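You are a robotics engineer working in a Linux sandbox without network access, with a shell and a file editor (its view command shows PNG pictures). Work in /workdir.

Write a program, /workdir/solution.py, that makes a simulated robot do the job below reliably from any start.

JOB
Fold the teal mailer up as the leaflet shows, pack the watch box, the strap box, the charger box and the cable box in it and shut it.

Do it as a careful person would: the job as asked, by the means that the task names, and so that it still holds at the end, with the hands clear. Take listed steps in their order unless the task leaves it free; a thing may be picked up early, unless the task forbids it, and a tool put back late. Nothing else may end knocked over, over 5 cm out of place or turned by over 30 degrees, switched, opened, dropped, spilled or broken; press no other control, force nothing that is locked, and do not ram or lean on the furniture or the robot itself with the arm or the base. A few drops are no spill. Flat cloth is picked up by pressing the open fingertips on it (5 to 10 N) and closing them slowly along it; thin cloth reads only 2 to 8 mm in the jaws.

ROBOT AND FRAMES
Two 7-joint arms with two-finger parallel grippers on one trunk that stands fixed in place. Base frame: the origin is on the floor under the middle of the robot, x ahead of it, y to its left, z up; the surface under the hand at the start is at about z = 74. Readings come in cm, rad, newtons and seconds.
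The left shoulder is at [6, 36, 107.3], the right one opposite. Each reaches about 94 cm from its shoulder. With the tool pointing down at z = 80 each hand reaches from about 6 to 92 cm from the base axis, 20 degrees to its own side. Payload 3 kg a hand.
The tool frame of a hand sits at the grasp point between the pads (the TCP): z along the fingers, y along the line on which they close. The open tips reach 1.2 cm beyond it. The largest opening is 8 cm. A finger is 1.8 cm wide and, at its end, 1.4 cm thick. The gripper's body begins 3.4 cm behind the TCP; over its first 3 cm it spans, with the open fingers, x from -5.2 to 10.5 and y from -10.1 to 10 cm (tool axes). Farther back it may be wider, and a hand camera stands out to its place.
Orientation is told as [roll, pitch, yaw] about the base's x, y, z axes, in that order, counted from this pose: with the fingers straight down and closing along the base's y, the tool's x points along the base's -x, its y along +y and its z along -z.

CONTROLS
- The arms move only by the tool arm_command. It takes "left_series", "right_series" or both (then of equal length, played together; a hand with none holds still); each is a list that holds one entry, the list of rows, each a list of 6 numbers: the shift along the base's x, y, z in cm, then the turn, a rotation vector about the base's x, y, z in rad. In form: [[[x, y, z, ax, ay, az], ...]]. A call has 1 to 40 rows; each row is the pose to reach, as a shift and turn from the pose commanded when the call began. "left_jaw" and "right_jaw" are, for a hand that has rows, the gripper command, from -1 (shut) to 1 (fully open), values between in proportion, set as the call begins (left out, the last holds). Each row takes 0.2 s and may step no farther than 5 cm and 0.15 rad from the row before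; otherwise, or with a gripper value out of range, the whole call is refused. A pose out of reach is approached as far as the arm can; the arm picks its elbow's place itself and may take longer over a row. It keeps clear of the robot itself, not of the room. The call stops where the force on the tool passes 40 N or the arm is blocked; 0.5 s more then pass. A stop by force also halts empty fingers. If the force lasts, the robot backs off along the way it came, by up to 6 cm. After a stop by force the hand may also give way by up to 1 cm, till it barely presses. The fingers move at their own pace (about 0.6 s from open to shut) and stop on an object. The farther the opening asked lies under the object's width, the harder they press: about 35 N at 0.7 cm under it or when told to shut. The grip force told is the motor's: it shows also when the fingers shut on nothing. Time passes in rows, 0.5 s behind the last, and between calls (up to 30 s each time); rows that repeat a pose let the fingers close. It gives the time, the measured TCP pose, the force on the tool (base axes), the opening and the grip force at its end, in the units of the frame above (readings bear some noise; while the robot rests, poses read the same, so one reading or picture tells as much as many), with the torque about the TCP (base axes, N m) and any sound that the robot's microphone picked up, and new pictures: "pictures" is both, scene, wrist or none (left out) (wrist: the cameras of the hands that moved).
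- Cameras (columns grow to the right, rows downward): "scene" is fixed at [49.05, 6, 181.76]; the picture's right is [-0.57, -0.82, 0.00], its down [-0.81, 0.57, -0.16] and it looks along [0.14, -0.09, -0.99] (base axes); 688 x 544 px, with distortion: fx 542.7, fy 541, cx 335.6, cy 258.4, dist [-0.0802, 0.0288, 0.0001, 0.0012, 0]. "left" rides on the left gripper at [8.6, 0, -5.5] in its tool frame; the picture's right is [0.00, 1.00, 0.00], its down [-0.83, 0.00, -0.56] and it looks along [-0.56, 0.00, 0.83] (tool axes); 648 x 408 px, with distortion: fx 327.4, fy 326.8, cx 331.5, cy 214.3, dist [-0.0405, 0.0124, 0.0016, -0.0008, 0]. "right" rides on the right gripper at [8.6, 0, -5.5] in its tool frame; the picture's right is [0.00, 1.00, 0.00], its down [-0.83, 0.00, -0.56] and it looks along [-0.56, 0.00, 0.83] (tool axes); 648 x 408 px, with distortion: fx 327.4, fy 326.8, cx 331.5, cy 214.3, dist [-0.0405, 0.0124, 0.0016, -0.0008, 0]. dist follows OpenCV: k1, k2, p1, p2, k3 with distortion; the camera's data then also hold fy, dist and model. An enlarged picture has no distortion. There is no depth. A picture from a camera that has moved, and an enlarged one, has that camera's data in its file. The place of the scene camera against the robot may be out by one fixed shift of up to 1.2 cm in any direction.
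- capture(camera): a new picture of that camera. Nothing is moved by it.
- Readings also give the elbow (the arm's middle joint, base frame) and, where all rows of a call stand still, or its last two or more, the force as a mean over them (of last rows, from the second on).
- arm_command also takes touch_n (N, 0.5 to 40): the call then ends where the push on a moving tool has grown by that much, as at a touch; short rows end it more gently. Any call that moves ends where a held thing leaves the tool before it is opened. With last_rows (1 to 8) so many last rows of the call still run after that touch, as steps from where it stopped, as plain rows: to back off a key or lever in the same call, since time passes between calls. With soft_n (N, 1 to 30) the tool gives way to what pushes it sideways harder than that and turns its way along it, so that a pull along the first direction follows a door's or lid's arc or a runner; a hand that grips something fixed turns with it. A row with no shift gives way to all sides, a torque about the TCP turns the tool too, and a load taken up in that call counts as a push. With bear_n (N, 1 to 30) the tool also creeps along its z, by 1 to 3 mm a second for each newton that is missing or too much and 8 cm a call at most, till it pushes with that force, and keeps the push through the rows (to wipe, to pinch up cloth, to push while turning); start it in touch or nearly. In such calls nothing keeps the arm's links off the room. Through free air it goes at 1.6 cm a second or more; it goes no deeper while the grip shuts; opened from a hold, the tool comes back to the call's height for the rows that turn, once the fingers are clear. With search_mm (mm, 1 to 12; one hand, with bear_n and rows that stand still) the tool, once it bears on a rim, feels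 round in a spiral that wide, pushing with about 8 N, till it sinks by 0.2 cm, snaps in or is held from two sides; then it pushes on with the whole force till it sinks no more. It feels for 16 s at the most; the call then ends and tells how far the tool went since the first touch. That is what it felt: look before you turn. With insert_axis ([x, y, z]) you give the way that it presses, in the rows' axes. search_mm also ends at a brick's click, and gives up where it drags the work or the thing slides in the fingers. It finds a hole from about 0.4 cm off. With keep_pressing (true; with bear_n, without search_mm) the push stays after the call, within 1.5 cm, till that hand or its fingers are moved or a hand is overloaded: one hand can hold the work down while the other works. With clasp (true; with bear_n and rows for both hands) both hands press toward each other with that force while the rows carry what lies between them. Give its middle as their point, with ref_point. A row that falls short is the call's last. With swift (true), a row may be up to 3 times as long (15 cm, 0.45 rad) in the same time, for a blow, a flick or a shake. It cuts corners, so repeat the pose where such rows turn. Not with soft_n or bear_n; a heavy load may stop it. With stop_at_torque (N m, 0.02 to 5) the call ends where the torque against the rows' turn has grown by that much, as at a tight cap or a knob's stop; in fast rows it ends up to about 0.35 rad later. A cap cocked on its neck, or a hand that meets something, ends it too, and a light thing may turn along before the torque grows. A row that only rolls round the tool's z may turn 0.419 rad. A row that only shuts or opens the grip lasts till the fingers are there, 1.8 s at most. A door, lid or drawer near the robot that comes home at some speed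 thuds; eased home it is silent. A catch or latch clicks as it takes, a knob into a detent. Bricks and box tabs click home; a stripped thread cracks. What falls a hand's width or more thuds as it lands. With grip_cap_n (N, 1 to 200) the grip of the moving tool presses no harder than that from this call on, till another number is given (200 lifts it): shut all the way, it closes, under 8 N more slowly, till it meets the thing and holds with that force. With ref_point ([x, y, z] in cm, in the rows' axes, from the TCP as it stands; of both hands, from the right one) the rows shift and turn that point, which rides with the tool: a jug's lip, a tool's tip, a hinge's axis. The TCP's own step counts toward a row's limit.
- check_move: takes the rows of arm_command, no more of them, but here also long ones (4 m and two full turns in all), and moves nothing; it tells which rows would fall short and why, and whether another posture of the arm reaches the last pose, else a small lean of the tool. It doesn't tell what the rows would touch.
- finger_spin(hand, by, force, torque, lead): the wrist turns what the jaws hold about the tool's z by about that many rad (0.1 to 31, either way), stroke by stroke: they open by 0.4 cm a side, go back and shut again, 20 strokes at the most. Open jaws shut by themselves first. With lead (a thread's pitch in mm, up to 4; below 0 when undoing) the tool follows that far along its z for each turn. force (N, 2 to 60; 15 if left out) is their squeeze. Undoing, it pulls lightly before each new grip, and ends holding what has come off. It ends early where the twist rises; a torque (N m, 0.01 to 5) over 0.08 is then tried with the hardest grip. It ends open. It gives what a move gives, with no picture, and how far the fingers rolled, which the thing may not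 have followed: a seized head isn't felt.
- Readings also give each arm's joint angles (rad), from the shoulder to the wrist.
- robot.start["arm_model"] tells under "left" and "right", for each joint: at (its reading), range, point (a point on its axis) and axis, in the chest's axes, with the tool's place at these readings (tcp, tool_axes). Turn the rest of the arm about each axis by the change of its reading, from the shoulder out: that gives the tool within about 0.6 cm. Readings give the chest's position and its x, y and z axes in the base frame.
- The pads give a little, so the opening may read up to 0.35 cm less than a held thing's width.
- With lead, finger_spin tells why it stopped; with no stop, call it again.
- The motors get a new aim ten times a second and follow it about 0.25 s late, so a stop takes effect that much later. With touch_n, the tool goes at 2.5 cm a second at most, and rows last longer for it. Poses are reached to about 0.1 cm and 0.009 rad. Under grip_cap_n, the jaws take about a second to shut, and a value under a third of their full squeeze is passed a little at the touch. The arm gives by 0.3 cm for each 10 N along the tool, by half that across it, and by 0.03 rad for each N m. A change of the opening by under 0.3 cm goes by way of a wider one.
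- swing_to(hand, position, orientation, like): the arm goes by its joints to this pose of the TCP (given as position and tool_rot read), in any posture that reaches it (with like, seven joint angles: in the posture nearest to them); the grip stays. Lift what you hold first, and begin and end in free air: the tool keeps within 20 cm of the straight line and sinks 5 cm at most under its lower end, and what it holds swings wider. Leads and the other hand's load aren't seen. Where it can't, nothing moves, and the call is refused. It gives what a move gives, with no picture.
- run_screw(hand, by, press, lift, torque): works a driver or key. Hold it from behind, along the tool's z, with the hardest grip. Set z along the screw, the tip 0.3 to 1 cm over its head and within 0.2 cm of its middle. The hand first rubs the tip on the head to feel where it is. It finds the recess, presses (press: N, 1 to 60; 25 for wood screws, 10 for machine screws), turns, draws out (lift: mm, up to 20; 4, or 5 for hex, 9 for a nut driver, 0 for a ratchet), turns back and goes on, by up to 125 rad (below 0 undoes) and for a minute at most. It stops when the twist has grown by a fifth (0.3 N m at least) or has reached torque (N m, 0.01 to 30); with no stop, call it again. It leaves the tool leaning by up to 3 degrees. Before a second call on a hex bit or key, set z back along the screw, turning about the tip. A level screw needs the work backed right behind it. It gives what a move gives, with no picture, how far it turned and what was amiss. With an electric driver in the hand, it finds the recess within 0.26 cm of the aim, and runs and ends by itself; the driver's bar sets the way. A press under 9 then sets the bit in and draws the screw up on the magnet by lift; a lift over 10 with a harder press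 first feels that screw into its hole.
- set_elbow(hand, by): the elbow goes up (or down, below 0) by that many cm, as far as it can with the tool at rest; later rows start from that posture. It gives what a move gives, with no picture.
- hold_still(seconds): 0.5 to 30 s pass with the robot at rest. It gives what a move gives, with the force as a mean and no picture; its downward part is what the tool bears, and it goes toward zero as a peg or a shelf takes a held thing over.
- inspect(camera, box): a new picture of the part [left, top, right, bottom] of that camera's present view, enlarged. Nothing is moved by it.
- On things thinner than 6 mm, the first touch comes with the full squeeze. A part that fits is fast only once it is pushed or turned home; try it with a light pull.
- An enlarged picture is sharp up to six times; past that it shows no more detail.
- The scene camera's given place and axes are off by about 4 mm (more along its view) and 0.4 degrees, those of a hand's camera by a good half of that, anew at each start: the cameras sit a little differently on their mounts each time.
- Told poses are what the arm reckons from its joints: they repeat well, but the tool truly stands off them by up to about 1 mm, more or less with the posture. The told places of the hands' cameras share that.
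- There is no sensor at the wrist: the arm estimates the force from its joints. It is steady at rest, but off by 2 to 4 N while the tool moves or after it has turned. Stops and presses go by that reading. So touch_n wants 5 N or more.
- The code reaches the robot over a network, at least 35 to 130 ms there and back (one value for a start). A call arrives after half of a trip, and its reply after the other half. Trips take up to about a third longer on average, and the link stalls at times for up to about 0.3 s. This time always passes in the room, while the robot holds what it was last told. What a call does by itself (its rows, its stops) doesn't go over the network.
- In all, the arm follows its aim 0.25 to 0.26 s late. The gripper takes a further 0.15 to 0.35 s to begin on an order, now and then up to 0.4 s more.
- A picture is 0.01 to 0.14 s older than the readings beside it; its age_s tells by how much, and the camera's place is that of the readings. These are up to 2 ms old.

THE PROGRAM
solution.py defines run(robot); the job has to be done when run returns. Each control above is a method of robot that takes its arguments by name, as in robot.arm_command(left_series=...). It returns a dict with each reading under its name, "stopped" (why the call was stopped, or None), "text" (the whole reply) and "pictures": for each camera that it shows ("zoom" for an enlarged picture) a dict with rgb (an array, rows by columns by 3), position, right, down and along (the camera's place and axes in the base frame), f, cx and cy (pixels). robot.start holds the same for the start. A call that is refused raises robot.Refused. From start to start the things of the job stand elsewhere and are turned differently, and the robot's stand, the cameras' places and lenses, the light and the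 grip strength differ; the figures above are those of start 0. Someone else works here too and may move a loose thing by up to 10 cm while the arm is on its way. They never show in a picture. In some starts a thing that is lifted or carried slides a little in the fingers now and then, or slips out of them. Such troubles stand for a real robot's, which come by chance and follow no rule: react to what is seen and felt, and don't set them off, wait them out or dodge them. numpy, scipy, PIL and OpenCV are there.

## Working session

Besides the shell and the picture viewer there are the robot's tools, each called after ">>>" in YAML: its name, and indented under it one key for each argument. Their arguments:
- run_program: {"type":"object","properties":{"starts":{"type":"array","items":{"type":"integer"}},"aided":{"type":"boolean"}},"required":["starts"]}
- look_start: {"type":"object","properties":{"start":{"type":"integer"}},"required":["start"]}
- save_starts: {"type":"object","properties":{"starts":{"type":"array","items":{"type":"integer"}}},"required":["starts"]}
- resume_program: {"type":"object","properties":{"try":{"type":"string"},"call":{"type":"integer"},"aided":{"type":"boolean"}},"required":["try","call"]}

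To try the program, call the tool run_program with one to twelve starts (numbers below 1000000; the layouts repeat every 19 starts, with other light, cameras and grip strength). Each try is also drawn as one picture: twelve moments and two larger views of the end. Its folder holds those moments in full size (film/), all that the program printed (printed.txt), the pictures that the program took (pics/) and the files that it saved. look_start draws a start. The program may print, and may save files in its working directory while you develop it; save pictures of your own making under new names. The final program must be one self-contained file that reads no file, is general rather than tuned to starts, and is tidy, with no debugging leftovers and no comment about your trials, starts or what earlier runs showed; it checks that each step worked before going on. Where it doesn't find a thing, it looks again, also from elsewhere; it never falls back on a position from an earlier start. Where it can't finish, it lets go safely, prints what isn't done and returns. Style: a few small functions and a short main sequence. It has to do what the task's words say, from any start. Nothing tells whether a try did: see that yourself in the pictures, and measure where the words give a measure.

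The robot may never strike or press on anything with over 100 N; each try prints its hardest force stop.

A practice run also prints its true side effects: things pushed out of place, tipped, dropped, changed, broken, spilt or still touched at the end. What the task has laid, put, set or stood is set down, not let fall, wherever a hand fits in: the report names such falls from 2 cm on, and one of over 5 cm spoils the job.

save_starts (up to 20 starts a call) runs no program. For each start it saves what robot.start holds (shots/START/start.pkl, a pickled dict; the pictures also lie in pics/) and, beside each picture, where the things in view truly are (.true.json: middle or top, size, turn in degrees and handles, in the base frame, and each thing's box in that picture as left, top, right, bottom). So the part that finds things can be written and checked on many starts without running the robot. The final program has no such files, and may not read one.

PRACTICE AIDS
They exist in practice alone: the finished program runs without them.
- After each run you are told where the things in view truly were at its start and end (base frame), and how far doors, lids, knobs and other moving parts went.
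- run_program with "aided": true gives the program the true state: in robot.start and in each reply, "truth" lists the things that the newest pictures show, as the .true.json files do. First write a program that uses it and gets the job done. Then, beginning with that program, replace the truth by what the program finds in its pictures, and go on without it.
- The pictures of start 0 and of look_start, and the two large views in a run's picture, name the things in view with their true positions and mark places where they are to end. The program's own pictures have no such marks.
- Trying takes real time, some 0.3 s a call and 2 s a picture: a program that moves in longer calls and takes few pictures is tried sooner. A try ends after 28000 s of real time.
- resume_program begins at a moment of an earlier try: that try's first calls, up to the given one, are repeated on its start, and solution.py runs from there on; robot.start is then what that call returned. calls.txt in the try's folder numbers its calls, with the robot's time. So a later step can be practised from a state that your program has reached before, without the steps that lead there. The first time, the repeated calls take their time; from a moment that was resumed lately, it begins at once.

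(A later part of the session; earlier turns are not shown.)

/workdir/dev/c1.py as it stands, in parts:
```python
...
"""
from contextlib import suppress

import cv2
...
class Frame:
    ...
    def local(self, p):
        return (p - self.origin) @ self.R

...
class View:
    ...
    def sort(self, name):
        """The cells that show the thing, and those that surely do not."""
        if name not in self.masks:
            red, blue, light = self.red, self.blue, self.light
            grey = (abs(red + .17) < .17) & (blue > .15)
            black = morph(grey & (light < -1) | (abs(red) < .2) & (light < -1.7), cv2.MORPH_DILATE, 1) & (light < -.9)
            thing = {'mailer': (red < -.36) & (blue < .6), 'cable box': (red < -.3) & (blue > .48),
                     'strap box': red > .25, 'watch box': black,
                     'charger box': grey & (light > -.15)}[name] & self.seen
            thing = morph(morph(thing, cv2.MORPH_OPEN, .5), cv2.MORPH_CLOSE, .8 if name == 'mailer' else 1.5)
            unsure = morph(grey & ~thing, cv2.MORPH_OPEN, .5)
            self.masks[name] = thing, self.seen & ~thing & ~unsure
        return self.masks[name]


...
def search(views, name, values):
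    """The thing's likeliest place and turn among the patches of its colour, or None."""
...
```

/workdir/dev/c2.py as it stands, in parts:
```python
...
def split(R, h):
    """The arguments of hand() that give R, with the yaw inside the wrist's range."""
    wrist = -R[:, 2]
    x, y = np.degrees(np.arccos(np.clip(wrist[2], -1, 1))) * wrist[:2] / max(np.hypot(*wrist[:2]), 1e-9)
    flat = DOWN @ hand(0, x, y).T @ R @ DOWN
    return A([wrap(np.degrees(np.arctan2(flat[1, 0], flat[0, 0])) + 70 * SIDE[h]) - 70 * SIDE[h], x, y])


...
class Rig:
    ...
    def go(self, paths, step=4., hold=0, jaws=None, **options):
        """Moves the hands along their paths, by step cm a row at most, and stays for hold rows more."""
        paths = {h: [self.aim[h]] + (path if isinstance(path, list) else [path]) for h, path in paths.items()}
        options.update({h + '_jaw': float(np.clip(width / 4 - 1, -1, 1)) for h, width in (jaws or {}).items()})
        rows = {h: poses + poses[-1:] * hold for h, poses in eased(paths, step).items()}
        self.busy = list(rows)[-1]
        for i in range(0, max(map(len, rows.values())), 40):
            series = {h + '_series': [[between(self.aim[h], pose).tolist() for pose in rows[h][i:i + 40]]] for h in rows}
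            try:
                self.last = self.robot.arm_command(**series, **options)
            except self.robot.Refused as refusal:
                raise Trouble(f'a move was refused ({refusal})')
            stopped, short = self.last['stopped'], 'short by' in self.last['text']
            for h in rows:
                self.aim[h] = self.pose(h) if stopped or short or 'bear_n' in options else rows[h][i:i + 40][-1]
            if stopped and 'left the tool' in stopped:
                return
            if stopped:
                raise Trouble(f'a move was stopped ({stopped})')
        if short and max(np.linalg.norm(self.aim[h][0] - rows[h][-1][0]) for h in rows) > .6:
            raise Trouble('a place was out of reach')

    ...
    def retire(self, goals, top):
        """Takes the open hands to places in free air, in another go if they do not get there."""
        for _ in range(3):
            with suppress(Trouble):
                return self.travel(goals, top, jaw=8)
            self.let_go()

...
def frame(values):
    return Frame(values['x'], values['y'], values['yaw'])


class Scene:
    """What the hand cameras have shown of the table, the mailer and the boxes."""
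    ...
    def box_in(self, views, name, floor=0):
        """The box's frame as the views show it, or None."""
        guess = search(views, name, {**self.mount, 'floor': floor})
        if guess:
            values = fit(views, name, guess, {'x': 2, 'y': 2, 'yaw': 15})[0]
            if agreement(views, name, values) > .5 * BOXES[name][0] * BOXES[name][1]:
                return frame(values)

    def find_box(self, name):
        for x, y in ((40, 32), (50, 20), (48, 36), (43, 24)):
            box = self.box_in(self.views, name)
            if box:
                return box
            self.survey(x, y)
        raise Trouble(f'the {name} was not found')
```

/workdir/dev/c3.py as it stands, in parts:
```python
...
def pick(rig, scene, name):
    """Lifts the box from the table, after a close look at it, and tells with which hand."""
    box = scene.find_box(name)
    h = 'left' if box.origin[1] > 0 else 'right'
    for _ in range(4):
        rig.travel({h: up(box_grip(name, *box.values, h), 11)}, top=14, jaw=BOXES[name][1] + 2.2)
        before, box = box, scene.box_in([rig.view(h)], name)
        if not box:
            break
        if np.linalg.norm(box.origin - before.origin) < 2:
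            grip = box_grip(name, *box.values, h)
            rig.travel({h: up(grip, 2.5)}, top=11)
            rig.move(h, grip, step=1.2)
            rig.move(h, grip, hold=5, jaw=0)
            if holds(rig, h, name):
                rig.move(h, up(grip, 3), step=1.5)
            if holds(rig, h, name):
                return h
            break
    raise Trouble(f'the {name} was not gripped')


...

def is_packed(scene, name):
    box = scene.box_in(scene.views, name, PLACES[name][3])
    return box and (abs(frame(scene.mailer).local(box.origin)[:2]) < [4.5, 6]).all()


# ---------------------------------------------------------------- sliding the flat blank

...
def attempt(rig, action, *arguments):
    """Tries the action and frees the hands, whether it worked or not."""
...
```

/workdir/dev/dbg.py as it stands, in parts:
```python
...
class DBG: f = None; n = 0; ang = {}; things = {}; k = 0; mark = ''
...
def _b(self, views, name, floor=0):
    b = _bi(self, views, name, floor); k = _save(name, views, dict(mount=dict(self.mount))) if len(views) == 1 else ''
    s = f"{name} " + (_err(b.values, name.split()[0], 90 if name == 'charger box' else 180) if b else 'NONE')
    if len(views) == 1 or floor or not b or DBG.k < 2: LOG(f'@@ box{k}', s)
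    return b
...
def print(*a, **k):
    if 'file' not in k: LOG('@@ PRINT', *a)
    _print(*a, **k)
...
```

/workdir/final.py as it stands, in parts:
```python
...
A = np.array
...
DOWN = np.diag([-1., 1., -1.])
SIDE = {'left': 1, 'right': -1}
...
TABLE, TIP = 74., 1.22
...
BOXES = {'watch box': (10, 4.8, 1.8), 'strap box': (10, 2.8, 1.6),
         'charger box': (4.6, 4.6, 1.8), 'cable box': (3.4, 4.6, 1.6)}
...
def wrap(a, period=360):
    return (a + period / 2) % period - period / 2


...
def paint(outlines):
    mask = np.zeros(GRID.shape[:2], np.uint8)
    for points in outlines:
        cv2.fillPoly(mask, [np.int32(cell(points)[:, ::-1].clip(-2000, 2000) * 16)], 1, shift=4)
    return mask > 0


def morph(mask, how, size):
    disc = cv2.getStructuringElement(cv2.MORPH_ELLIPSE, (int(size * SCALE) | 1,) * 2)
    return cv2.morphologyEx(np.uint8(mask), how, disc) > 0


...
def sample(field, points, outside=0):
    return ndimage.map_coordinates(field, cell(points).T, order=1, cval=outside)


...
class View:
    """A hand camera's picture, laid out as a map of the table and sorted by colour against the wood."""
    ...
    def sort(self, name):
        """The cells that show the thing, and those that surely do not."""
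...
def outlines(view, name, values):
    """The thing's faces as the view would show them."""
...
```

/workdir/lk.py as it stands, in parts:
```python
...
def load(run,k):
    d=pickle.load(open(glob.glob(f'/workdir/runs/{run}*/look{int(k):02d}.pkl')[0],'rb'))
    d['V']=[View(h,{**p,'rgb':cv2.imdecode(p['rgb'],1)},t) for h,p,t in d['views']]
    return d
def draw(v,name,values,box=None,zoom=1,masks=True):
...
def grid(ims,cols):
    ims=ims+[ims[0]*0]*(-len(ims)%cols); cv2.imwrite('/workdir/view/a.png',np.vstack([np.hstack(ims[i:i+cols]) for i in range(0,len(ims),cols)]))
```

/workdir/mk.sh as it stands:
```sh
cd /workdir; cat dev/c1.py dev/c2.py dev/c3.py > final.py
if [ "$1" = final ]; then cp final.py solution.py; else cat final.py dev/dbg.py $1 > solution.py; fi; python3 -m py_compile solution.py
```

```bash
cd /workdir; cat > dev/vt.py <<'E'
"""regression of box colours: coverage of the true top face and single-view detection"""
import sys,json,os; sys.path.insert(0,'/workdir')
from lk import *
from multiprocessing import Pool
def items(src):
    if isinstance(src,int):
        d=pickle.load(open(f'/workdir/shots/{src}/start.pkl','rb')); T={}
        for f in glob.glob(f'/workdir/shots/{src}/pics/*.true.json'): T.update({t['name']:t for t in json.load(open(f))['things']})
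        V=[View(h,d['pictures'][h],A(d[h+'_position'])+Rot.from_euler('xyz',d[h+'_tool_rot']).as_matrix()@DOWN@[.9,0,TIP]) for h in SIDE]
        return V,{n:(*T[n]['centre'],T[n]['yaw']+90*(n=='cable box')) for n in BOXES if n in T}
    d=load(*src); return d['V'],{n:d['truth'][n.split()[0]][:4] for n in BOXES if n.split()[0] in d['truth']}
def test(src):
    V,T=items(src); S=Scene(None); out=[]
    for v in V:
        for n,(x,y,z,yaw) in T.items():
            val=dict(x=x,y=y,yaw=yaw,floor=z-TABLE-BOXES[n][2]/2); top=outlines(v,n,val)[0]
            if val['floor']>.5 or sample(np.float32(morph(v.seen,cv2.MORPH_ERODE,2)),top).min()<1 or np.hypot(*(v.eye[:2]-[x,y]))>1.1*(v.eye[2]-TABLE): continue
            cov=v.sort(n)[0][paint([top])].mean(); b=S.box_in([v],n)
            e=(np.hypot(*(b.values[:2]-[x,y])),abs(wrap(b.yaw-yaw,90 if n=='charger box' else 180))) if b else (99,99)
            m=morph(paint([top]),cv2.MORPH_ERODE,.8)
            out.append((src,v.h,n,round(cov,2),round(e[0],2),round(e[1],1),*(round(float(np.median(c[m])),2) for c in (v.red,v.blue,v.light))))
    return out
if __name__=='__main__':
    srcs=sorted(int(s) for s in os.listdir('/workdir/shots'))+[(r.split('/')[-2],1) for r in sorted(glob.glob('/workdir/runs/0[5-9]*/look01.pkl')) if os.path.exists(r) and 'start teal' in open(r[:-10]+'log.txt').readline()]+[('057_start17',27)]
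    with Pool(2) as p: R=sum(p.map(test,srcs),[])
    for n in BOXES:
        r=[x for x in R if x[2]==n]; a=A([x[3:] for x in r])
        print(n,len(r),'pct 0/5/50/95/100'); print(np.percentile(a,[0,5,50,95,100],axis=0).T.round(2).tolist())
        for x in r:
            if x[3]<.75 or x[4]>.9 or x[5]>6: print('   ',*x)
E
time python3 dev/vt.py
```

```text
watch box 59 pct 0/5/50/95/100
[[0.75, 0.84, 0.93, 0.98, 0.99], [0.06, 0.1, 0.28, 0.63, 0.9], [0.0, 0.0, 0.4, 1.1, 1.3], [-0.19, -0.18, -0.17, -0.15, -0.14], [0.29, 0.3, 0.33, 0.35, 0.37], [-1.65, -1.63, -1.5, -1.26, -1.17]]
strap box 56 pct 0/5/50/95/100
[[0.38, 0.78, 0.93, 0.99, 1.0], [0.02, 0.1, 0.28, 0.59, 99.0], [0.0, 0.0, 0.4, 1.15, 99.0], [0.23, 0.44, 0.5, 0.56, 0.57], [-0.76, -0.65, -0.54, -0.42, -0.32], [-0.55, -0.49, -0.34, -0.16, -0.12]]
    ('057_start17', 27) left strap box 0.38 99 99 0.23 -0.45 -0.13
    ('057_start17', 27) right strap box 0.7 0.62 1.4 0.35 -0.32 -0.17
charger box 51 pct 0/5/50/95/100
[[0.62, 0.82, 0.93, 0.98, 1.0], [0.04, 0.08, 0.23, 0.7, 0.84], [0.1, 0.1, 0.8, 2.5, 3.9], [-0.23, -0.21, -0.16, -0.15, -0.13], [0.24, 0.27, 0.29, 0.32, 0.4], [-0.11, 0.13, 0.39, 0.48, 0.5]]
    132 right charger box 0.62 0.23 3.9 -0.13 0.26 -0.11
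cable box 56 pct 0/5/50/95/100
[[0.63, 0.72, 0.87, 0.96, 0.97], [0.05, 0.07, 0.28, 0.52, 0.58], [0.1, 0.28, 1.5, 4.62, 5.6], [-0.81, -0.76, -0.69, -0.55, -0.5], [0.69, 0.73, 0.83, 0.9, 0.91], [-0.57, -0.56, -0.34, -0.22, -0.16]]
    17 right cable box 0.74 0.41 1.5 -0.61 0.74 -0.24
    ('056_start17', 1) right cable box 0.66 0.48 1.7 -0.55 0.71 -0.2
    ('057_start17', 1) right cable box 0.66 0.58 0.5 -0.55 0.71 -0.2
    ('057_start17', 27) right cable box 0.63 0.55 0.4 -0.5 0.69 -0.16
real	0m7.795s
user	0m14.105s
sys	0m0.918s
```

```bash
cd /workdir; python3 - <<'E'
p='dev/c1.py'; s=open(p).read()
s=s.replace("'strap box': red > .25,","'strap box': (red > .1) & (red - blue > .5),")
s=s.replace("grey & (light < -1) | (abs(red) < .2) & (light < -1.7), cv2.MORPH_DILATE, 1) & (light < -.9)","grey & (light < -.9) | (abs(red) < .2) & (light < -1.7), cv2.MORPH_DILATE, 1) & (light < -.85)")
s=s.replace("from contextlib import suppress\n","import re\nfrom contextlib import suppress\n")
open(p,'w').write(s)
p='dev/c2.py'; s=open(p).read()
s=s.replace('''            if stopped and 'left the tool' in stopped:
                return
''','''            if stopped and 'left the tool' in stopped:  # card that springs off a finger ends a call too
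                row = i + int(re.search(r'\\d+|$', stopped)[0] or 40)
                if row < len(rows[self.busy]):
                    self.go({h: poses[row:] for h, poses in rows.items()}, step, hold, **options)
                return
''')
open(p,'w').write(s)
p='dev/c3.py'; s=open(p).read()
old=s[s.index("def is_packed"):s.index("# ---------------------------------------------------------------- sliding")]
s=s.replace(old,'''def is_packed(scene, name):
    return (abs(frame(scene.mailer).local(scene.find_box(name).origin)[:2]) < [5.5, 8]).all()


''')
s=s.replace("    for _ in range(3):\n        attempt(rig, action, rig","    for _ in range(4):\n        attempt(rig, action, rig")
open(p,'w').write(s)
p='dev/dbg.py'; s=open(p).read()
s=s.replace("if len(views) == 1 or floor or not b or DBG.k < 2","if len(views) == 1 or sys._getframe(2).f_code.co_name == 'is_packed' or not b or DBG.k < 2")
open(p,'w').write(s)
E
sh mk.sh; python3 dev/vt.py; python3 - <<'E'
from lk import *
for run in ('057_start13','057_start10','057_start3','057_start17'):
    for f in sorted(glob.glob(f'runs/{run}/look*.pkl')):
        k=int(f[-6:-4]); d=pickle.load(open(f,'rb'))
        if d['tag']=='mailer' and not d['folds'] and 'flap' in d['mailer']:
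            d=load(run,k); S=Scene(None); S.mount=d['mount']; s=f'{run} {k} '
            for n in BOXES:
                t=d['truth'][n.split()[0]]
                if np.hypot(*(t[:2]-d['truth']['teal'][:2]))<7:
                    s+=f'| {n[:2]} '
                    for V in ([d['V'][0]],[d['V'][1]],d['V']):
                        b=S.box_in(V,n); s+=f'({b.values[0]-t[0]:.1f},{b.values[1]-t[1]:.1f})' if b else 'none '
            print(s)
E
```

```text
watch box 59 pct 0/5/50/95/100
[[0.76, 0.84, 0.93, 0.99, 0.99], [0.07, 0.08, 0.26, 0.64, 0.87], [0.0, 0.0, 0.3, 1.21, 1.4], [-0.19, -0.18, -0.17, -0.15, -0.14], [0.29, 0.3, 0.33, 0.35, 0.37], [-1.65, -1.63, -1.5, -1.26, -1.17]]
strap box 56 pct 0/5/50/95/100
[[0.55, 0.75, 0.9, 0.99, 0.99], [0.06, 0.1, 0.31, 0.66, 99.0], [0.0, 0.08, 0.5, 1.48, 99.0], [0.23, 0.44, 0.5, 0.56, 0.57], [-0.76, -0.65, -0.54, -0.42, -0.32], [-0.55, -0.49, -0.34, -0.16, -0.12]]
    122 left strap box 0.74 0.68 0.1 0.46 -0.46 -0.18
    ('057_start17', 27) left strap box 0.55 99 99 0.23 -0.45 -0.13
    ('057_start17', 27) right strap box 0.69 0.65 1.8 0.35 -0.32 -0.17
charger box 51 pct 0/5/50/95/100
[[0.62, 0.82, 0.93, 0.98, 1.0], [0.04, 0.08, 0.23, 0.7, 0.84], [0.1, 0.1, 0.8, 2.5, 3.9], [-0.23, -0.21, -0.16, -0.15, -0.13], [0.24, 0.27, 0.29, 0.32, 0.4], [-0.11, 0.13, 0.39, 0.48, 0.5]]
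    132 right charger box 0.62 0.23 3.9 -0.13 0.26 -0.11
cable box 56 pct 0/5/50/95/100
[[0.63, 0.72, 0.87, 0.96, 0.97], [0.05, 0.07, 0.28, 0.52, 0.58], [0.1, 0.28, 1.5, 4.62, 5.6], [-0.81, -0.76, -0.69, -0.55, -0.5], [0.69, 0.73, 0.83, 0.9, 0.91], [-0.57, -0.56, -0.34, -0.22, -0.16]]
    17 right cable box 0.74 0.41 1.5 -0.61 0.74 -0.24
    ('056_start17', 1) right cable box 0.66 0.48 1.7 -0.55 0.71 -0.2
    ('057_start17', 1) right cable box 0.66 0.58 0.5 -0.55 0.71 -0.2
    ('057_start17', 27) right cable box 0.63 0.55 0.4 -0.5 0.69 -0.16
057_start13 16 | st none (-0.0,0.1)(-0.0,0.1)
057_start13 18 | st (-0.0,0.0)(-0.0,0.2)(-0.0,0.1)| ca (0.5,-0.3)(0.4,0.4)(0.5,0.1)
057_start13 20 | st (0.1,0.1)(0.2,0.2)(0.2,0.2)| ch (0.2,-0.0)(0.1,0.2)(0.1,0.1)| ca (0.6,-0.3)(0.4,0.4)(0.4,0.3)
057_start13 22 | wa (1.7,-1.1)(1.5,1.3)(1.5,1.0)| st (0.4,0.0)(0.4,0.3)(0.4,0.1)| ch none none none | ca none none none 
057_start10 19 | st none (-0.0,-0.1)(-0.0,-0.1)
057_start10 21 | st (-0.1,-0.2)(0.2,-0.2)(0.0,-0.2)| ca (0.7,-0.6)(0.6,0.1)(0.6,-0.2)
057_start10 23 | st (0.3,-0.1)(0.2,0.0)(0.2,-0.1)| ch (0.1,-0.3)(0.2,-0.0)(0.1,-0.1)| ca (0.6,-0.6)(0.6,0.1)(0.6,0.1)
057_start10 25 | wa (1.3,-1.2)(1.5,1.1)(1.5,0.6)| st none none (0.1,-0.1)| ch none none none | ca none none none 
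057_start3 22 | st (0.1,0.1)(0.0,-0.1)(0.1,0.1)
057_start3 24 | st (0.0,0.0)(0.0,-0.1)(0.0,-0.0)| ca (0.6,-0.3)(0.6,0.2)(0.6,-0.0)
057_start3 26 | st (-0.0,0.0)(0.4,-0.1)(0.4,-0.0)| ch (0.2,-0.1)(0.3,0.1)(0.2,-0.0)| ca (0.6,-0.3)(0.6,0.3)(0.6,0.2)
057_start3 28 | wa (1.9,-1.1)(1.7,1.3)(1.8,0.6)| st (0.3,-0.2)(0.4,0.2)(0.5,0.2)| ch none none none | ca none none none 
057_start17 27 | st none (0.0,-0.1)(0.0,0.1)
057_start17 29 
057_start17 31 
057_start17 32 
057_start17 33 
```

```bash
cd /workdir; sed -i "s/'strap box': (red > .1) \& (red - blue > .5),/'strap box': (red > .08) \& (red - .4 * blue > .27),/" dev/c1.py; sh mk.sh; python3 dev/vt.py | grep -A4 '^strap'; python3 - <<'E'
from lk import *
ims=[]
for run,k in (('057_start17',27),('057_start13',16),('057_start17',1)):
    d=load(run,k); n='strap box'; S=Scene(None)
    for v in d['V']:
        b=S.box_in([v],n); ims.append(draw(v,n,b and dict(x=b.values[0],y=b.values[1],yaw=b.yaw,floor=0),(36,90,-60,60),1))
grid(ims,2)
E
```

```text
strap box 56 pct 0/5/50/95/100
[[0.71, 0.8, 0.94, 1.0, 1.0], [0.01, 0.09, 0.28, 0.56, 99.0], [0.0, 0.0, 0.3, 1.25, 99.0], [0.23, 0.44, 0.5, 0.56, 0.57], [-0.76, -0.65, -0.54, -0.42, -0.32], [-0.55, -0.49, -0.34, -0.16, -0.12]]
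    ('057_start17', 27) left strap box 0.71 99 99 0.23 -0.45 -0.13
    ('057_start17', 27) right strap box 0.71 0.59 1.7 0.35 -0.32 -0.17
charger box 51 pct 0/5/50/95/100
```

View /workdir/view/a.png

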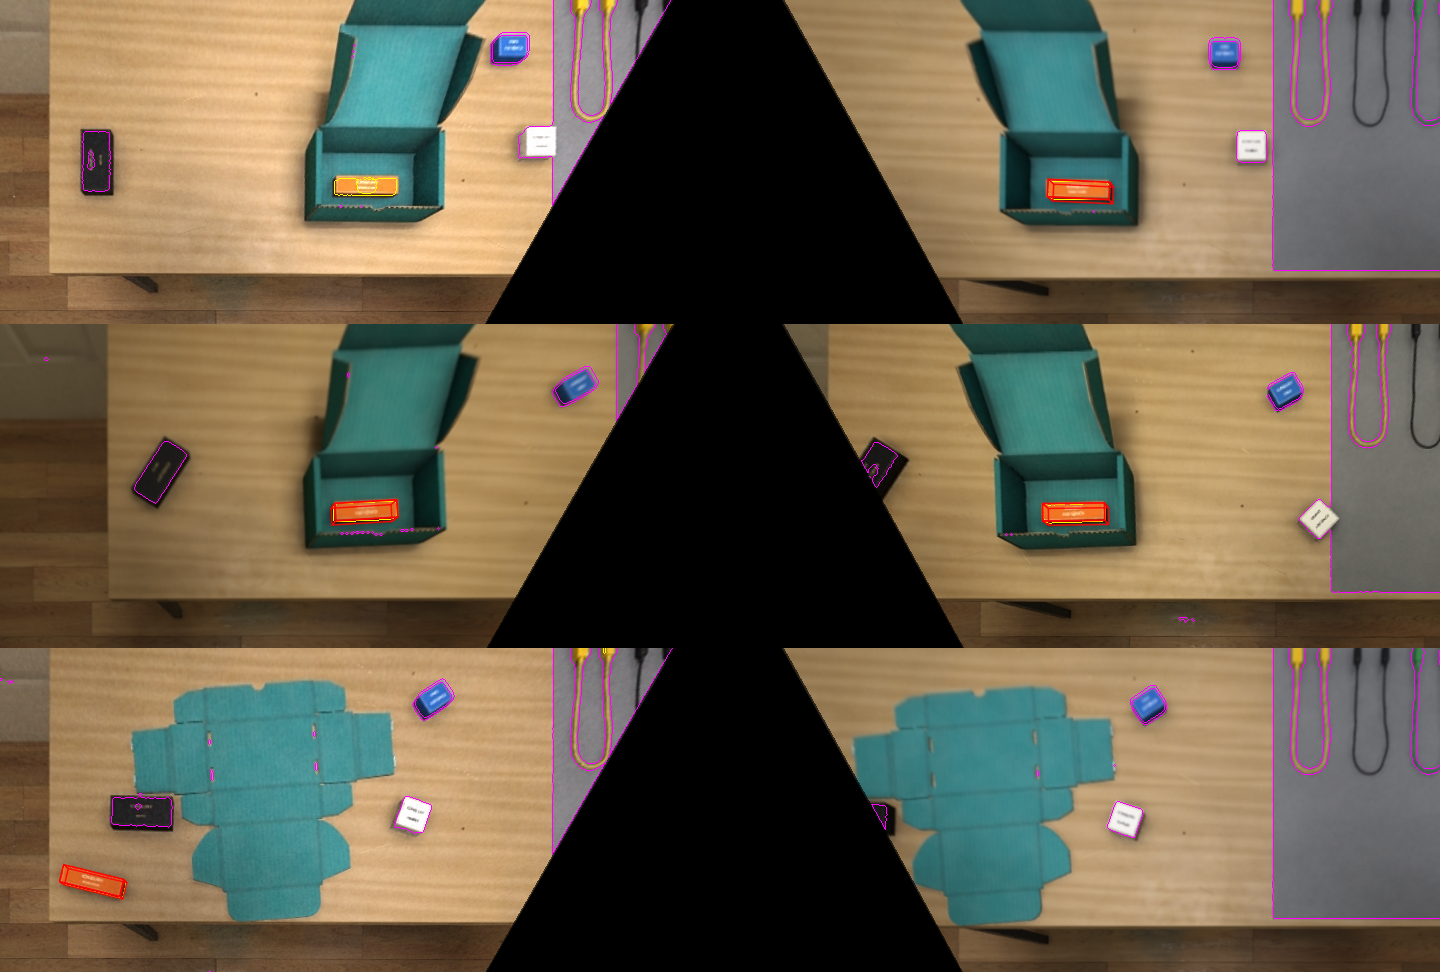

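```bash
cd /workdir; python3 - <<'E'
p='dev/c1.py'; s=open(p).read()
s=s.replace('''            unsure = morph(grey''','''            thing = thing if name == 'mailer' else ndimage.binary_fill_holes(thing)
            unsure = morph(grey''')
open(p,'w').write(s)
E
sh mk.sh; python3 dev/vt.py | grep -v '^\[\['
```

```text
watch box 59 pct 0/5/50/95/100
strap box 56 pct 0/5/50/95/100
    ('057_start17', 27) left strap box 0.71 99 99 0.23 -0.45 -0.13
    ('057_start17', 27) right strap box 0.71 0.59 1.7 0.35 -0.32 -0.17
charger box 51 pct 0/5/50/95/100
    132 right charger box 0.62 0.23 3.9 -0.13 0.26 -0.11
cable box 56 pct 0/5/50/95/100
    17 right cable box 0.74 0.41 1.5 -0.61 0.74 -0.24
    ('056_start17', 1) right cable box 0.66 0.48 1.7 -0.55 0.71 -0.2
    ('057_start17', 1) right cable box 0.66 0.58 0.5 -0.55 0.71 -0.2
    ('057_start17', 27) right cable box 0.63 0.55 0.4 -0.5 0.69 -0.16
```

>>> run_program:
  starts: [0,1,2,4,5,7,9,11]
  aided: true

```text
start 0: the program ran to its end; ended at 845 s after 352 calls; force stops 0; side effects: none; picture: runs/059_start0/film.png
truly, at the start (base frame, cm): teal mailer middle [60.5, 3.0, 74.1], turned -90.0 degrees; watch box middle [68.0, 39.3, 74.9], turned 104.0 degrees; teal mailer inside top [60.9, 3.0, 74.3], turned -90.0 degrees; strap box middle [69.9, 27.1, 74.8], turned 104.0 degrees; charger box middle [76.2, -34.9, 74.9], turned -120.0 degrees; cable box middle [55.4, -30.4, 74.8], turned 123.0 degrees; teal mailer left inner wall middle [60.5, 21.7, 74.1], turned to 0.0 degrees (shut 90.0, open 0.0); teal mailer left wall top middle [60.5, 18.5, 74.1], turned to 0.0 degrees (shut 90.0, open 0.0); teal mailer left outer wall middle [60.5, 15.3, 74.1], turned to -0.0 degrees (shut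 90.0, open 0.0); teal mailer left back ear middle [68.9, 14.5, 74.1], turned to 0.0 degrees (shut 90.0, open 0.0); teal mailer right inner wall middle [60.5, -15.7, 74.1], turned to 0.0 degrees (shut 90.0, open 0.0); teal mailer left front ear middle [52.1, 14.5, 74.1], turned to -0.0 degrees (shut 90.0, open 0.0); teal mailer right wall top middle [60.5, -12.5, 74.1], turned to 0.0 degrees (shut 90.0, open 0.0); teal mailer right front ear middle [52.1, -8.5, 74.1], turned to -0.0 degrees (shut 90.0, open 0.0); teal mailer left lid wing middle [77.5, 13.3, 74.1], turned to 0.0 degrees (shut 90.0, open 0.0); teal mailer right outer wall middle [60.5, -9.3, 74.1], turned to -0.0 degrees (shut 90.0, open 0.0)
truly, at the end (base frame, cm): 
truly, parts that move: teal mailer left inner wall turns from 90 (shut) to 0 (open) degrees: 0 at the start, 0 to 117 on the way, 91.9 at the end; teal mailer left wall top turns from 90 (shut) to 0 (open) degrees: 0 at the start, -0.4 to 88.7 on the way, 87.4 at the end; teal mailer left outer wall turns from 90 (shut) to 0 (open) degrees: -0 at the start, -0.7 to 90.5 on the way, 89.5 at the end; teal mailer left back ear turns from 90 (shut) to 0 (open) degrees: 0 at the start, -23.4 to 125.6 on the way, 89.5 at the end; teal mailer right inner wall turns from 90 (shut) to 0 (open) degrees: 0 at the start, 0 to 109.3 on the way, 90.6 at the end; teal mailer left front ear turns from 90 (shut) to 0 (open) degrees: -0 at the start, -6.8 to 143.5 on the way, 89.5 at the end; teal mailer right wall top turns from 90 (shut) to 0 (open) degrees: 0 at the start, -0.1 to 91.5 on the way, 88.7 at the end; teal mailer right front ear turns from 90 (shut) to 0 (open) degrees: -0 at the start, -6.8 to 146.3 on the way, 89.5 at the end

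start 1: the program ran to its end; ended at 998 s after 420 calls; force stops 0; side effects: none; picture: runs/059_start1/film.png
truly, at the start (base frame, cm): teal mailer middle [75.4, -15.6, 74.1], turned 114.0 degrees; watch box middle [53.4, 26.1, 74.9], turned 36.0 degrees; teal mailer inside top [75.1, -15.8, 74.3], turned 114.0 degrees; strap box middle [79.3, 29.6, 74.8], turned -173.0 degrees; charger box middle [64.2, -39.6, 74.9], turned -154.0 degrees; cable box middle [50.4, -33.1, 74.8], turned -70.0 degrees; teal mailer tuck flap middle [52.7, -25.9, 74.1], turned to -0.0 degrees (shut 90.0, open 0.0); teal mailer left lid wing middle [64.1, -32.1, 74.1], turned to 0.0 degrees (shut 90.0, open 0.0); teal mailer lid middle [60.0, -22.6, 74.1], turned to -0.0 degrees (shut 90.0, open 0.0); teal mailer left back ear middle [72.5, -29.6, 74.1], turned to 0.0 degrees (shut 90.0, open 0.0); teal mailer back wall middle [67.6, -19.2, 74.1], turned to -0.0 degrees (shut 90.0, open 0.0); teal mailer right lid wing middle [55.6, -13.2, 74.1], turned to 0.0 degrees (shut 90.0, open 0.0); teal mailer right inner wall middle [67.7, 1.4, 74.1], turned to 0.0 degrees (shut 90.0, open 0.0); teal mailer right wall top middle [69.0, -1.5, 74.1], turned to 0.0 degrees (shut 90.0, open 0.0); yellow lead middle [77.7, -53.2, 74.2]; teal mailer right back ear middle [63.0, -8.6, 74.1], turned to 0.0 degrees (shut 90.0, open 0.0)
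truly, at the end (base frame, cm): teal mailer middle [58.7, 0.2, 74.1], turned -89.0 degrees
truly, parts that move: teal mailer tuck flap turns from 90 (shut) to 0 (open) degrees: -0 at the start, -0 to 111 on the way, 86.2 at the end; teal mailer left lid wing turns from 90 (shut) to 0 (open) degrees: 0 at the start, 0 to 167.2 on the way, 98.5 at the end; teal mailer lid turns from 90 (shut) to 0 (open) degrees: -0 at the start, -98.2 to 93.2 on the way, 93.2 at the end; teal mailer left back ear turns from 90 (shut) to 0 (open) degrees: 0 at the start, -21.4 to 125.3 on the way, 89.5 at the end; teal mailer back wall turns from 90 (shut) to 0 (open) degrees: -0 at the start, -0 to 145.6 on the way, 89.2 at the end; teal mailer right lid wing turns from 90 (shut) to 0 (open) degrees: 0 at the start, 0 to 166.1 on the way, 94.8 at the end; teal mailer right inner wall turns from 90 (shut) to 0 (open) degrees: 0 at the start, 0 to 100.4 on the way, 90 at the end; teal mailer right wall top turns from 90 (shut) to 0 (open) degrees: 0 at the start, -0.2 to 91.1 on the way, 89.2 at the end
pack: the charger box was not gripped
pack: the charger box was not gripped

start 2: the program ran to its end; ended at 916 s after 372 calls; force stops 0; side effects: none; picture: runs/059_start2/film.png
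truly, at the start (base frame, cm): teal mailer middle [67.7, 0.0, 74.1], turned 30.0 degrees; watch box middle [70.4, 37.8, 74.9], turned 101.0 degrees; teal mailer inside top [67.5, 0.3, 74.3], turned 30.0 degrees; strap box middle [50.2, 34.4, 74.8], turned -108.0 degrees; charger box middle [80.3, -34.1, 74.9], turned 20.0 degrees; cable box middle [67.7, -18.0, 74.8], turned -72.0 degrees; teal mailer left front ear middle [62.0, -13.1, 74.1], turned to -0.0 degrees (shut 90.0, open 0.0); teal mailer left inner wall middle [51.5, -9.4, 74.1], turned to 0.0 degrees (shut 90.0, open 0.0); teal mailer tuck flap middle [55.1, 21.6, 74.1], turned to -0.0 degrees (shut 90.0, open 0.0); teal mailer left wall top middle [54.3, -7.8, 74.1], turned to 0.0 degrees (shut 90.0, open 0.0); teal mailer left outer wall middle [57.1, -6.2, 74.1], turned to -0.0 degrees (shut 90.0, open 0.0); teal mailer lid middle [59.1, 14.6, 74.1], turned to -0.0 degrees (shut 90.0, open 0.0); teal mailer left lid wing middle [50.2, 9.5, 74.1], turned to 0.0 degrees (shut 90.0, open 0.0); teal mailer front wall middle [72.0, -7.4, 74.1], turned to 0.0 degrees (shut 90.0, open 0.0); teal mailer right lid wing middle [68.0, 19.9, 74.1], turned to 0.0 degrees (shut 90.0, open 0.0); teal mailer left back ear middle [53.5, 1.5, 74.1], turned to 0.0 degrees (shut 90.0, open 0.0)
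truly, at the end (base frame, cm): teal mailer middle [58.4, 0.5, 74.1], turned -88.0 degrees
truly, parts that move: teal mailer left front ear turns from 90 (shut) to 0 (open) degrees: -0 at the start, -7.7 to 147.8 on the way, 89.5 at the end; teal mailer left inner wall turns from 90 (shut) to 0 (open) degrees: 0 at the start, 0 to 119.1 on the way, 92 at the end; teal mailer tuck flap turns from 90 (shut) to 0 (open) degrees: -0 at the start, -0.3 to 116.5 on the way, 88.4 at the end; teal mailer left wall top turns from 90 (shut) to 0 (open) degrees: 0 at the start, -0.4 to 88.7 on the way, 87.3 at the end; teal mailer left outer wall turns from 90 (shut) to 0 (open) degrees: -0 at the start, -0.5 to 90.5 on the way, 89.5 at the end; teal mailer lid turns from 90 (shut) to 0 (open) degrees: -0 at the start, -98.1 to 91.2 on the way, 91.1 at the end; teal mailer left lid wing turns from 90 (shut) to 0 (open) degrees: 0 at the start, 0 to 167.3 on the way, 98.5 at the end; teal mailer front wall turns from 90 (shut) to 0 (open) degrees: 0 at the start, 0 to 138.5 on the way, 89.1 at the end

start 4: the program ran to its end; ended at 991 s after 409 calls; force stops 0; side effects: none; picture: runs/059_start4/film.png
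truly, at the start (base frame, cm): teal mailer middle [72.3, 1.0, 74.1], turned 67.0 degrees; watch box middle [61.9, 28.8, 74.9], turned 24.0 degrees; teal mailer inside top [72.0, 1.1, 74.3], turned 67.0 degrees; strap box middle [74.7, 29.5, 74.8], turned 74.0 degrees; charger box middle [51.6, -25.5, 74.9], turned -61.0 degrees; cable box middle [67.2, -30.9, 74.8], turned 176.0 degrees; teal mailer right lid wing middle [60.6, 17.0, 74.1], turned to 0.0 degrees (shut 90.0, open 0.0); teal mailer left inner wall middle [65.2, -16.3, 74.1], turned to 0.0 degrees (shut 90.0, open 0.0); teal mailer right back ear middle [69.0, 14.8, 74.1], turned to 0.0 degrees (shut 90.0, open 0.0); teal mailer left wall top middle [66.4, -13.3, 74.1], turned to 0.0 degrees (shut 90.0, open 0.0); teal mailer left back ear middle [60.2, -6.4, 74.1], turned to 0.0 degrees (shut 90.0, open 0.0); teal mailer left outer wall middle [67.6, -10.3, 74.1], turned to -0.0 degrees (shut 90.0, open 0.0); teal mailer left lid wing middle [52.7, -2.0, 74.1], turned to 0.0 degrees (shut 90.0, open 0.0); teal mailer right inner wall middle [79.5, 18.2, 74.1], turned to 0.0 degrees (shut 90.0, open 0.0); teal mailer tuck flap middle [49.3, 10.6, 74.1], turned to -0.0 degrees (shut 90.0, open 0.0); teal mailer lid middle [56.7, 7.5, 74.1], turned to -0.0 degrees (shut 90.0, open 0.0)
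truly, at the end (base frame, cm): teal mailer middle [58.5, 0.1, 74.1], turned -88.0 degrees
truly, parts that move: teal mailer right lid wing turns from 90 (shut) to 0 (open) degrees: 0 at the start, -0.1 to 166.1 on the way, 93.5 at the end; teal mailer left inner wall turns from 90 (shut) to 0 (open) degrees: 0 at the start, 0 to 111.5 on the way, 92 at the end; teal mailer right back ear turns from 90 (shut) to 0 (open) degrees: 0 at the start, -23.3 to 125.1 on the way, 89.5 at the end; teal mailer left wall top turns from 90 (shut) to 0 (open) degrees: 0 at the start, -0.5 to 88.5 on the way, 87.3 at the end; teal mailer left back ear turns from 90 (shut) to 0 (open) degrees: 0 at the start, -23.3 to 125.7 on the way, 89.5 at the end; teal mailer left outer wall turns from 90 (shut) to 0 (open) degrees: -0 at the start, -1 to 90.5 on the way, 89.5 at the end; teal mailer left lid wing turns from 90 (shut) to 0 (open) degrees: 0 at the start, 0 to 166.2 on the way, 97.9 at the end; teal mailer right inner wall turns from 90 (shut) to 0 (open) degrees: 0 at the start, 0 to 108.8 on the way, 90.7 at the end
park: the charger box was not gripped

start 5: the program ran to its end; ended at 933 s after 387 calls; force stops 0; side effects: none; picture: runs/059_start5/film.png
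truly, at the start (base frame, cm): teal mailer middle [66.8, 10.4, 74.1], turned 179.0 degrees; watch box middle [63.0, 30.3, 74.9], turned 7.0 degrees; teal mailer inside top [66.8, 10.0, 74.3], turned 179.0 degrees; strap box middle [75.4, 29.3, 74.8], turned -129.0 degrees; charger box middle [74.2, -23.8, 74.9], turned -136.0 degrees; cable box middle [64.0, -34.7, 74.8], turned -154.0 degrees; teal mailer tuck flap middle [66.5, -14.5, 74.1], turned to -0.0 degrees (shut 90.0, open 0.0); teal mailer right lid wing middle [56.3, -6.5, 74.1], turned to 0.0 degrees (shut 90.0, open 0.0); teal mailer lid middle [66.6, -6.5, 74.1], turned to -0.0 degrees (shut 90.0, open 0.0); teal mailer right back ear middle [55.2, 2.2, 74.1], turned to 0.0 degrees (shut 90.0, open 0.0); teal mailer back wall middle [66.7, 1.9, 74.1], turned to -0.0 degrees (shut 90.0, open 0.0); teal mailer left lid wing middle [76.9, -6.8, 74.1], turned to 0.0 degrees (shut 90.0, open 0.0); teal mailer right front ear middle [55.5, 19.0, 74.1], turned to -0.0 degrees (shut 90.0, open 0.0); teal mailer right inner wall middle [48.2, 10.7, 74.1], turned to 0.0 degrees (shut 90.0, open 0.0); teal mailer right wall top middle [51.4, 10.7, 74.1], turned to 0.0 degrees (shut 90.0, open 0.0); teal mailer right outer wall middle [54.6, 10.6, 74.1], turned to -0.0 degrees (shut 90.0, open 0.0)
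truly, at the end (base frame, cm): 
truly, parts that move: teal mailer tuck flap turns from 90 (shut) to 0 (open) degrees: -0 at the start, -0.2 to 111.7 on the way, 88.4 at the end; teal mailer right lid wing turns from 90 (shut) to 0 (open) degrees: 0 at the start, 0 to 165.5 on the way, 94.3 at the end; teal mailer lid turns from 90 (shut) to 0 (open) degrees: -0 at the start, -98 to 91.2 on the way, 91.1 at the end; teal mailer right back ear turns from 90 (shut) to 0 (open) degrees: 0 at the start, -22.9 to 123.4 on the way, 89.5 at the end; teal mailer back wall turns from 90 (shut) to 0 (open) degrees: -0 at the start, -0 to 146.2 on the way, 91.3 at the end; teal mailer left lid wing turns from 90 (shut) to 0 (open) degrees: 0 at the start, 0 to 166.3 on the way, 98.1 at the end; teal mailer right front ear turns from 90 (shut) to 0 (open) degrees: -0 at the start, -6.5 to 146.8 on the way, 89.5 at the end; teal mailer right inner wall turns from 90 (shut) to 0 (open) degrees: 0 at the start, 0 to 108 on the way, 89.8 at the end

start 7: the program ran to its end; ended at 858 s after 362 calls; force stops 0; side effects: none; picture: runs/059_start7/film.png
truly, at the start (base frame, cm): teal mailer middle [60.5, -2.0, 74.1], turned -90.0 degrees; watch box middle [71.3, 37.6, 74.9], turned -13.0 degrees; teal mailer inside top [60.9, -2.0, 74.3], turned -90.0 degrees; strap box middle [61.7, 29.5, 74.8], turned -75.0 degrees; charger box middle [54.2, -35.4, 74.9], turned 171.0 degrees; cable box middle [61.4, -28.6, 74.8], turned 145.0 degrees; teal mailer left inner wall middle [60.5, 16.7, 74.1], turned to 0.0 degrees (shut 90.0, open 0.0); teal mailer right inner wall middle [60.5, -20.7, 74.1], turned to 0.0 degrees (shut 90.0, open 0.0); teal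 mailer right wall top middle [60.5, -17.5, 74.1], turned to 0.0 degrees (shut 90.0, open 0.0); teal mailer right outer wall middle [60.5, -14.3, 74.1], turned to -0.0 degrees (shut 90.0, open 0.0); teal mailer left wall top middle [60.5, 13.5, 74.1], turned to 0.0 degrees (shut 90.0, open 0.0); teal mailer right front ear middle [52.1, -13.5, 74.1], turned to -0.0 degrees (shut 90.0, open 0.0); teal mailer right back ear middle [68.9, -13.5, 74.1], turned to 0.0 degrees (shut 90.0, open 0.0); teal mailer left outer wall middle [60.5, 10.3, 74.1], turned to -0.0 degrees (shut 90.0, open 0.0); teal mailer left front ear middle [52.1, 9.5, 74.1], turned to -0.0 degrees (shut 90.0, open 0.0); teal mailer left back ear middle [68.9, 9.5, 74.1], turned to 0.0 degrees (shut 90.0, open 0.0)
truly, at the end (base frame, cm): teal mailer middle [58.7, 0.0, 74.1], turned -88.0 degrees
truly, parts that move: teal mailer left inner wall turns from 90 (shut) to 0 (open) degrees: 0 at the start, 0 to 114.7 on the way, 91.7 at the end; teal mailer right inner wall turns from 90 (shut) to 0 (open) degrees: 0 at the start, 0 to 109.3 on the way, 90.5 at the end; teal mailer right wall top turns from 90 (shut) to 0 (open) degrees: 0 at the start, -0.1 to 91 on the way, 88.8 at the end; teal mailer right outer wall turns from 90 (shut) to 0 (open) degrees: -0 at the start, -0 to 90.4 on the way, 89.5 at the end; teal mailer left wall top turns from 90 (shut) to 0 (open) degrees: 0 at the start, -0.6 to 88.6 on the way, 87.5 at the end; teal mailer right front ear turns from 90 (shut) to 0 (open) degrees: -0 at the start, -7.1 to 146.7 on the way, 89.5 at the end; teal mailer right back ear turns from 90 (shut) to 0 (open) degrees: 0 at the start, -22.7 to 124.2 on the way, 89.5 at the end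; teal mailer left outer wall turns from 90 (shut) to 0 (open) degrees: -0 at the start, -0.8 to 90.5 on the way, 89.5 at the end
pack: the cable box was not gripped

start 9: the program ran to its end; ended at 859 s after 353 calls; force stops 0; side effects: none; picture: runs/059_start9/film.png
truly, at the start (base frame, cm): teal mailer middle [74.4, 6.3, 74.1], turned 91.0 degrees; watch box middle [56.8, 37.7, 74.9], turned -68.0 degrees; teal mailer inside top [74.0, 6.3, 74.3], turned 91.0 degrees; strap box middle [75.1, 35.1, 74.8], turned -146.0 degrees; charger box middle [83.9, -20.7, 74.9], turned -105.0 degrees; cable box middle [74.6, -24.4, 74.8], turned -108.0 degrees; teal mailer right lid wing middle [57.2, 16.4, 74.1], turned to 0.0 degrees (shut 90.0, open 0.0); teal mailer right back ear middle [65.8, 17.7, 74.1], turned to 0.0 degrees (shut 90.0, open 0.0); teal mailer right inner wall middle [74.1, 25.0, 74.1], turned to 0.0 degrees (shut 90.0, open 0.0); teal mailer right wall top middle [74.2, 21.8, 74.1], turned to 0.0 degrees (shut 90.0, open 0.0); teal mailer right outer wall middle [74.2, 18.6, 74.1], turned to -0.0 degrees (shut 90.0, open 0.0); teal mailer lid middle [57.5, 6.1, 74.1], turned to -0.0 degrees (shut 90.0, open 0.0); teal mailer tuck flap middle [49.5, 6.0, 74.1], turned to -0.0 degrees (shut 90.0, open 0.0); teal mailer back wall middle [65.9, 6.2, 74.1], turned to -0.0 degrees (shut 90.0, open 0.0); teal mailer left inner wall middle [74.7, -12.3, 74.1], turned to 0.0 degrees (shut 90.0, open 0.0); teal mailer right front ear middle [82.7, 17.9, 74.1], turned to -0.0 degrees (shut 90.0, open 0.0)
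truly, at the end (base frame, cm): teal mailer middle [57.8, -0.1, 74.1], turned -91.0 degrees; watch box middle [56.8, 37.7, 74.9], turned -68.0 degrees; teal mailer inside top [58.2, -0.1, 74.3], turned -91.0 degrees; strap box middle [56.0, 0.0, 75.1], turned 88.0 degrees; charger box middle [80.8, -32.9, 74.9], turned -89.0 degrees; cable box middle [59.8, -3.2, 75.1], turned -92.0 degrees
truly, parts that move: teal mailer right lid wing turns from 90 (shut) to 0 (open) degrees: 0 at the start, 0 to 165.4 on the way, 92.8 at the end; teal mailer right back ear turns from 90 (shut) to 0 (open) degrees: 0 at the start, -23.8 to 124.1 on the way, 89.4 at the end; teal mailer right inner wall turns from 90 (shut) to 0 (open) degrees: 0 at the start, 0 to 109.2 on the way, 90.1 at the end; teal mailer right wall top turns from 90 (shut) to 0 (open) degrees: 0 at the start, -0.1 to 91.1 on the way, 89.2 at the end; teal mailer right outer wall turns from 90 (shut) to 0 (open) degrees: -0 at the start, -0 to 90.5 on the way, 89.5 at the end; teal mailer lid turns from 90 (shut) to 0 (open) degrees: -0 at the start, -96.5 to 11.1 on the way, -53.9 at the end; teal mailer tuck flap turns from 90 (shut) to 0 (open) degrees: -0 at the start, -0 to 102.8 on the way, 59.3 at the end; teal mailer back wall turns from 90 (shut) to 0 (open) degrees: -0 at the start, -0 to 146.5 on the way, 84.9 at the end
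pack: the charger box was not gripped
pack: the charger box was not gripped
pack: the charger box was not gripped
pack: the charger box was not gripped
Stopped, as pack charger box did not work. Not done: packing the charger box, packing the watch box, shutting the mailer.

start 11: the program ran to its end; ended at 393 s after 174 calls; force stops 0; side effects: none; picture: runs/059_start11/film.png
truly, at the start (base frame, cm): teal mailer middle [60.6, -3.8, 74.1], turned -85.0 degrees; watch box middle [49.1, 21.9, 74.9], turned -119.0 degrees; teal mailer inside top [61.0, -3.7, 74.3], turned -85.0 degrees; strap box middle [77.3, 16.3, 74.8], turned -17.0 degrees; charger box middle [60.9, -34.8, 74.9], turned 137.0 degrees; cable box middle [49.3, -33.8, 74.8], turned -21.0 degrees; teal mailer right front ear middle [53.3, -16.0, 74.1], turned to -0.0 degrees (shut 90.0, open 0.0); teal mailer right inner wall middle [62.3, -22.4, 74.1], turned to 0.0 degrees (shut 90.0, open 0.0); teal mailer right wall top middle [62.0, -19.2, 74.1], turned to 0.0 degrees (shut 90.0, open 0.0); teal mailer right outer wall middle [61.7, -16.0, 74.1], turned to -0.0 degrees (shut 90.0, open 0.0); teal mailer right back ear middle [70.0, -14.4, 74.1], turned to 0.0 degrees (shut 90.0, open 0.0); teal mailer front wall middle [52.1, -4.6, 74.1], turned to 0.0 degrees (shut 90.0, open 0.0); teal mailer left inner wall middle [58.9, 14.8, 74.1], turned to 0.0 degrees (shut 90.0, open 0.0); teal mailer left wall top middle [59.2, 11.6, 74.1], turned to 0.0 degrees (shut 90.0, open 0.0); teal mailer left front ear middle [51.2, 6.9, 74.1], turned to -0.0 degrees (shut 90.0, open 0.0); teal mailer left outer wall middle [59.5, 8.4, 74.1], turned to -0.0 degrees (shut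 90.0, open 0.0)
truly, at the end (base frame, cm): teal mailer middle [60.6, -3.8, 74.1], turned -85.0 degrees; watch box middle [49.1, 21.9, 74.9], turned -119.0 degrees; teal mailer inside top [61.0, -3.7, 74.3], turned -85.0 degrees; strap box middle [77.3, 16.3, 74.8], turned -17.0 degrees; charger box middle [60.9, -34.8, 74.9], turned 137.0 degrees; cable box middle [49.3, -33.8, 74.8], turned -21.0 degrees
truly, parts that move: teal mailer right front ear turns from 90 (shut) to 0 (open) degrees: -0 at the start, -0 to -0 on the way, -0 at the end; teal mailer right inner wall turns from 90 (shut) to 0 (open) degrees: 0 at the start, 0 to 0 on the way, 0 at the end; teal mailer right wall top turns from 90 (shut) to 0 (open) degrees: 0 at the start, 0 to 0 on the way, 0 at the end; teal mailer right outer wall turns from 90 (shut) to 0 (open) degrees: -0 at the start, -0 to -0 on the way, -0 at the end; teal mailer right back ear turns from 90 (shut) to 0 (open) degrees: 0 at the start, 0 to 0 on the way, 0 at the end; teal mailer front wall turns from 90 (shut) to 0 (open) degrees: 0 at the start, 0 to 0 on the way, 0 at the end; teal mailer left inner wall turns from 90 (shut) to 0 (open) degrees: 0 at the start, 0 to 0 on the way, 0 at the end; teal mailer left wall top turns from 90 (shut) to 0 (open) degrees: 0 at the start, 0 to 0 on the way, 0 at the end
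park: the watch box was not gripped
park: the watch box was not gripped
park: the watch box was not gripped
park: the watch box was not gripped
park: the watch box was not gripped
park: the watch box was not gripped
park: the watch box was not gripped
park: the watch box was not gripped
park: the watch box was not gripped
park: the watch box was not gripped
park: the watch box was not gripped
park: the watch box was not gripped
park: the watch box was not gripped
park: the watch box was not gripped
park: the watch box was not gripped
park: the watch box was not gripped
Stopped, as the blank did not come to the edge of the table. Not done: folding the mailer, packing the strap box, packing the cable box, packing the charger box, packing the watch box, shutting the mailer.
```

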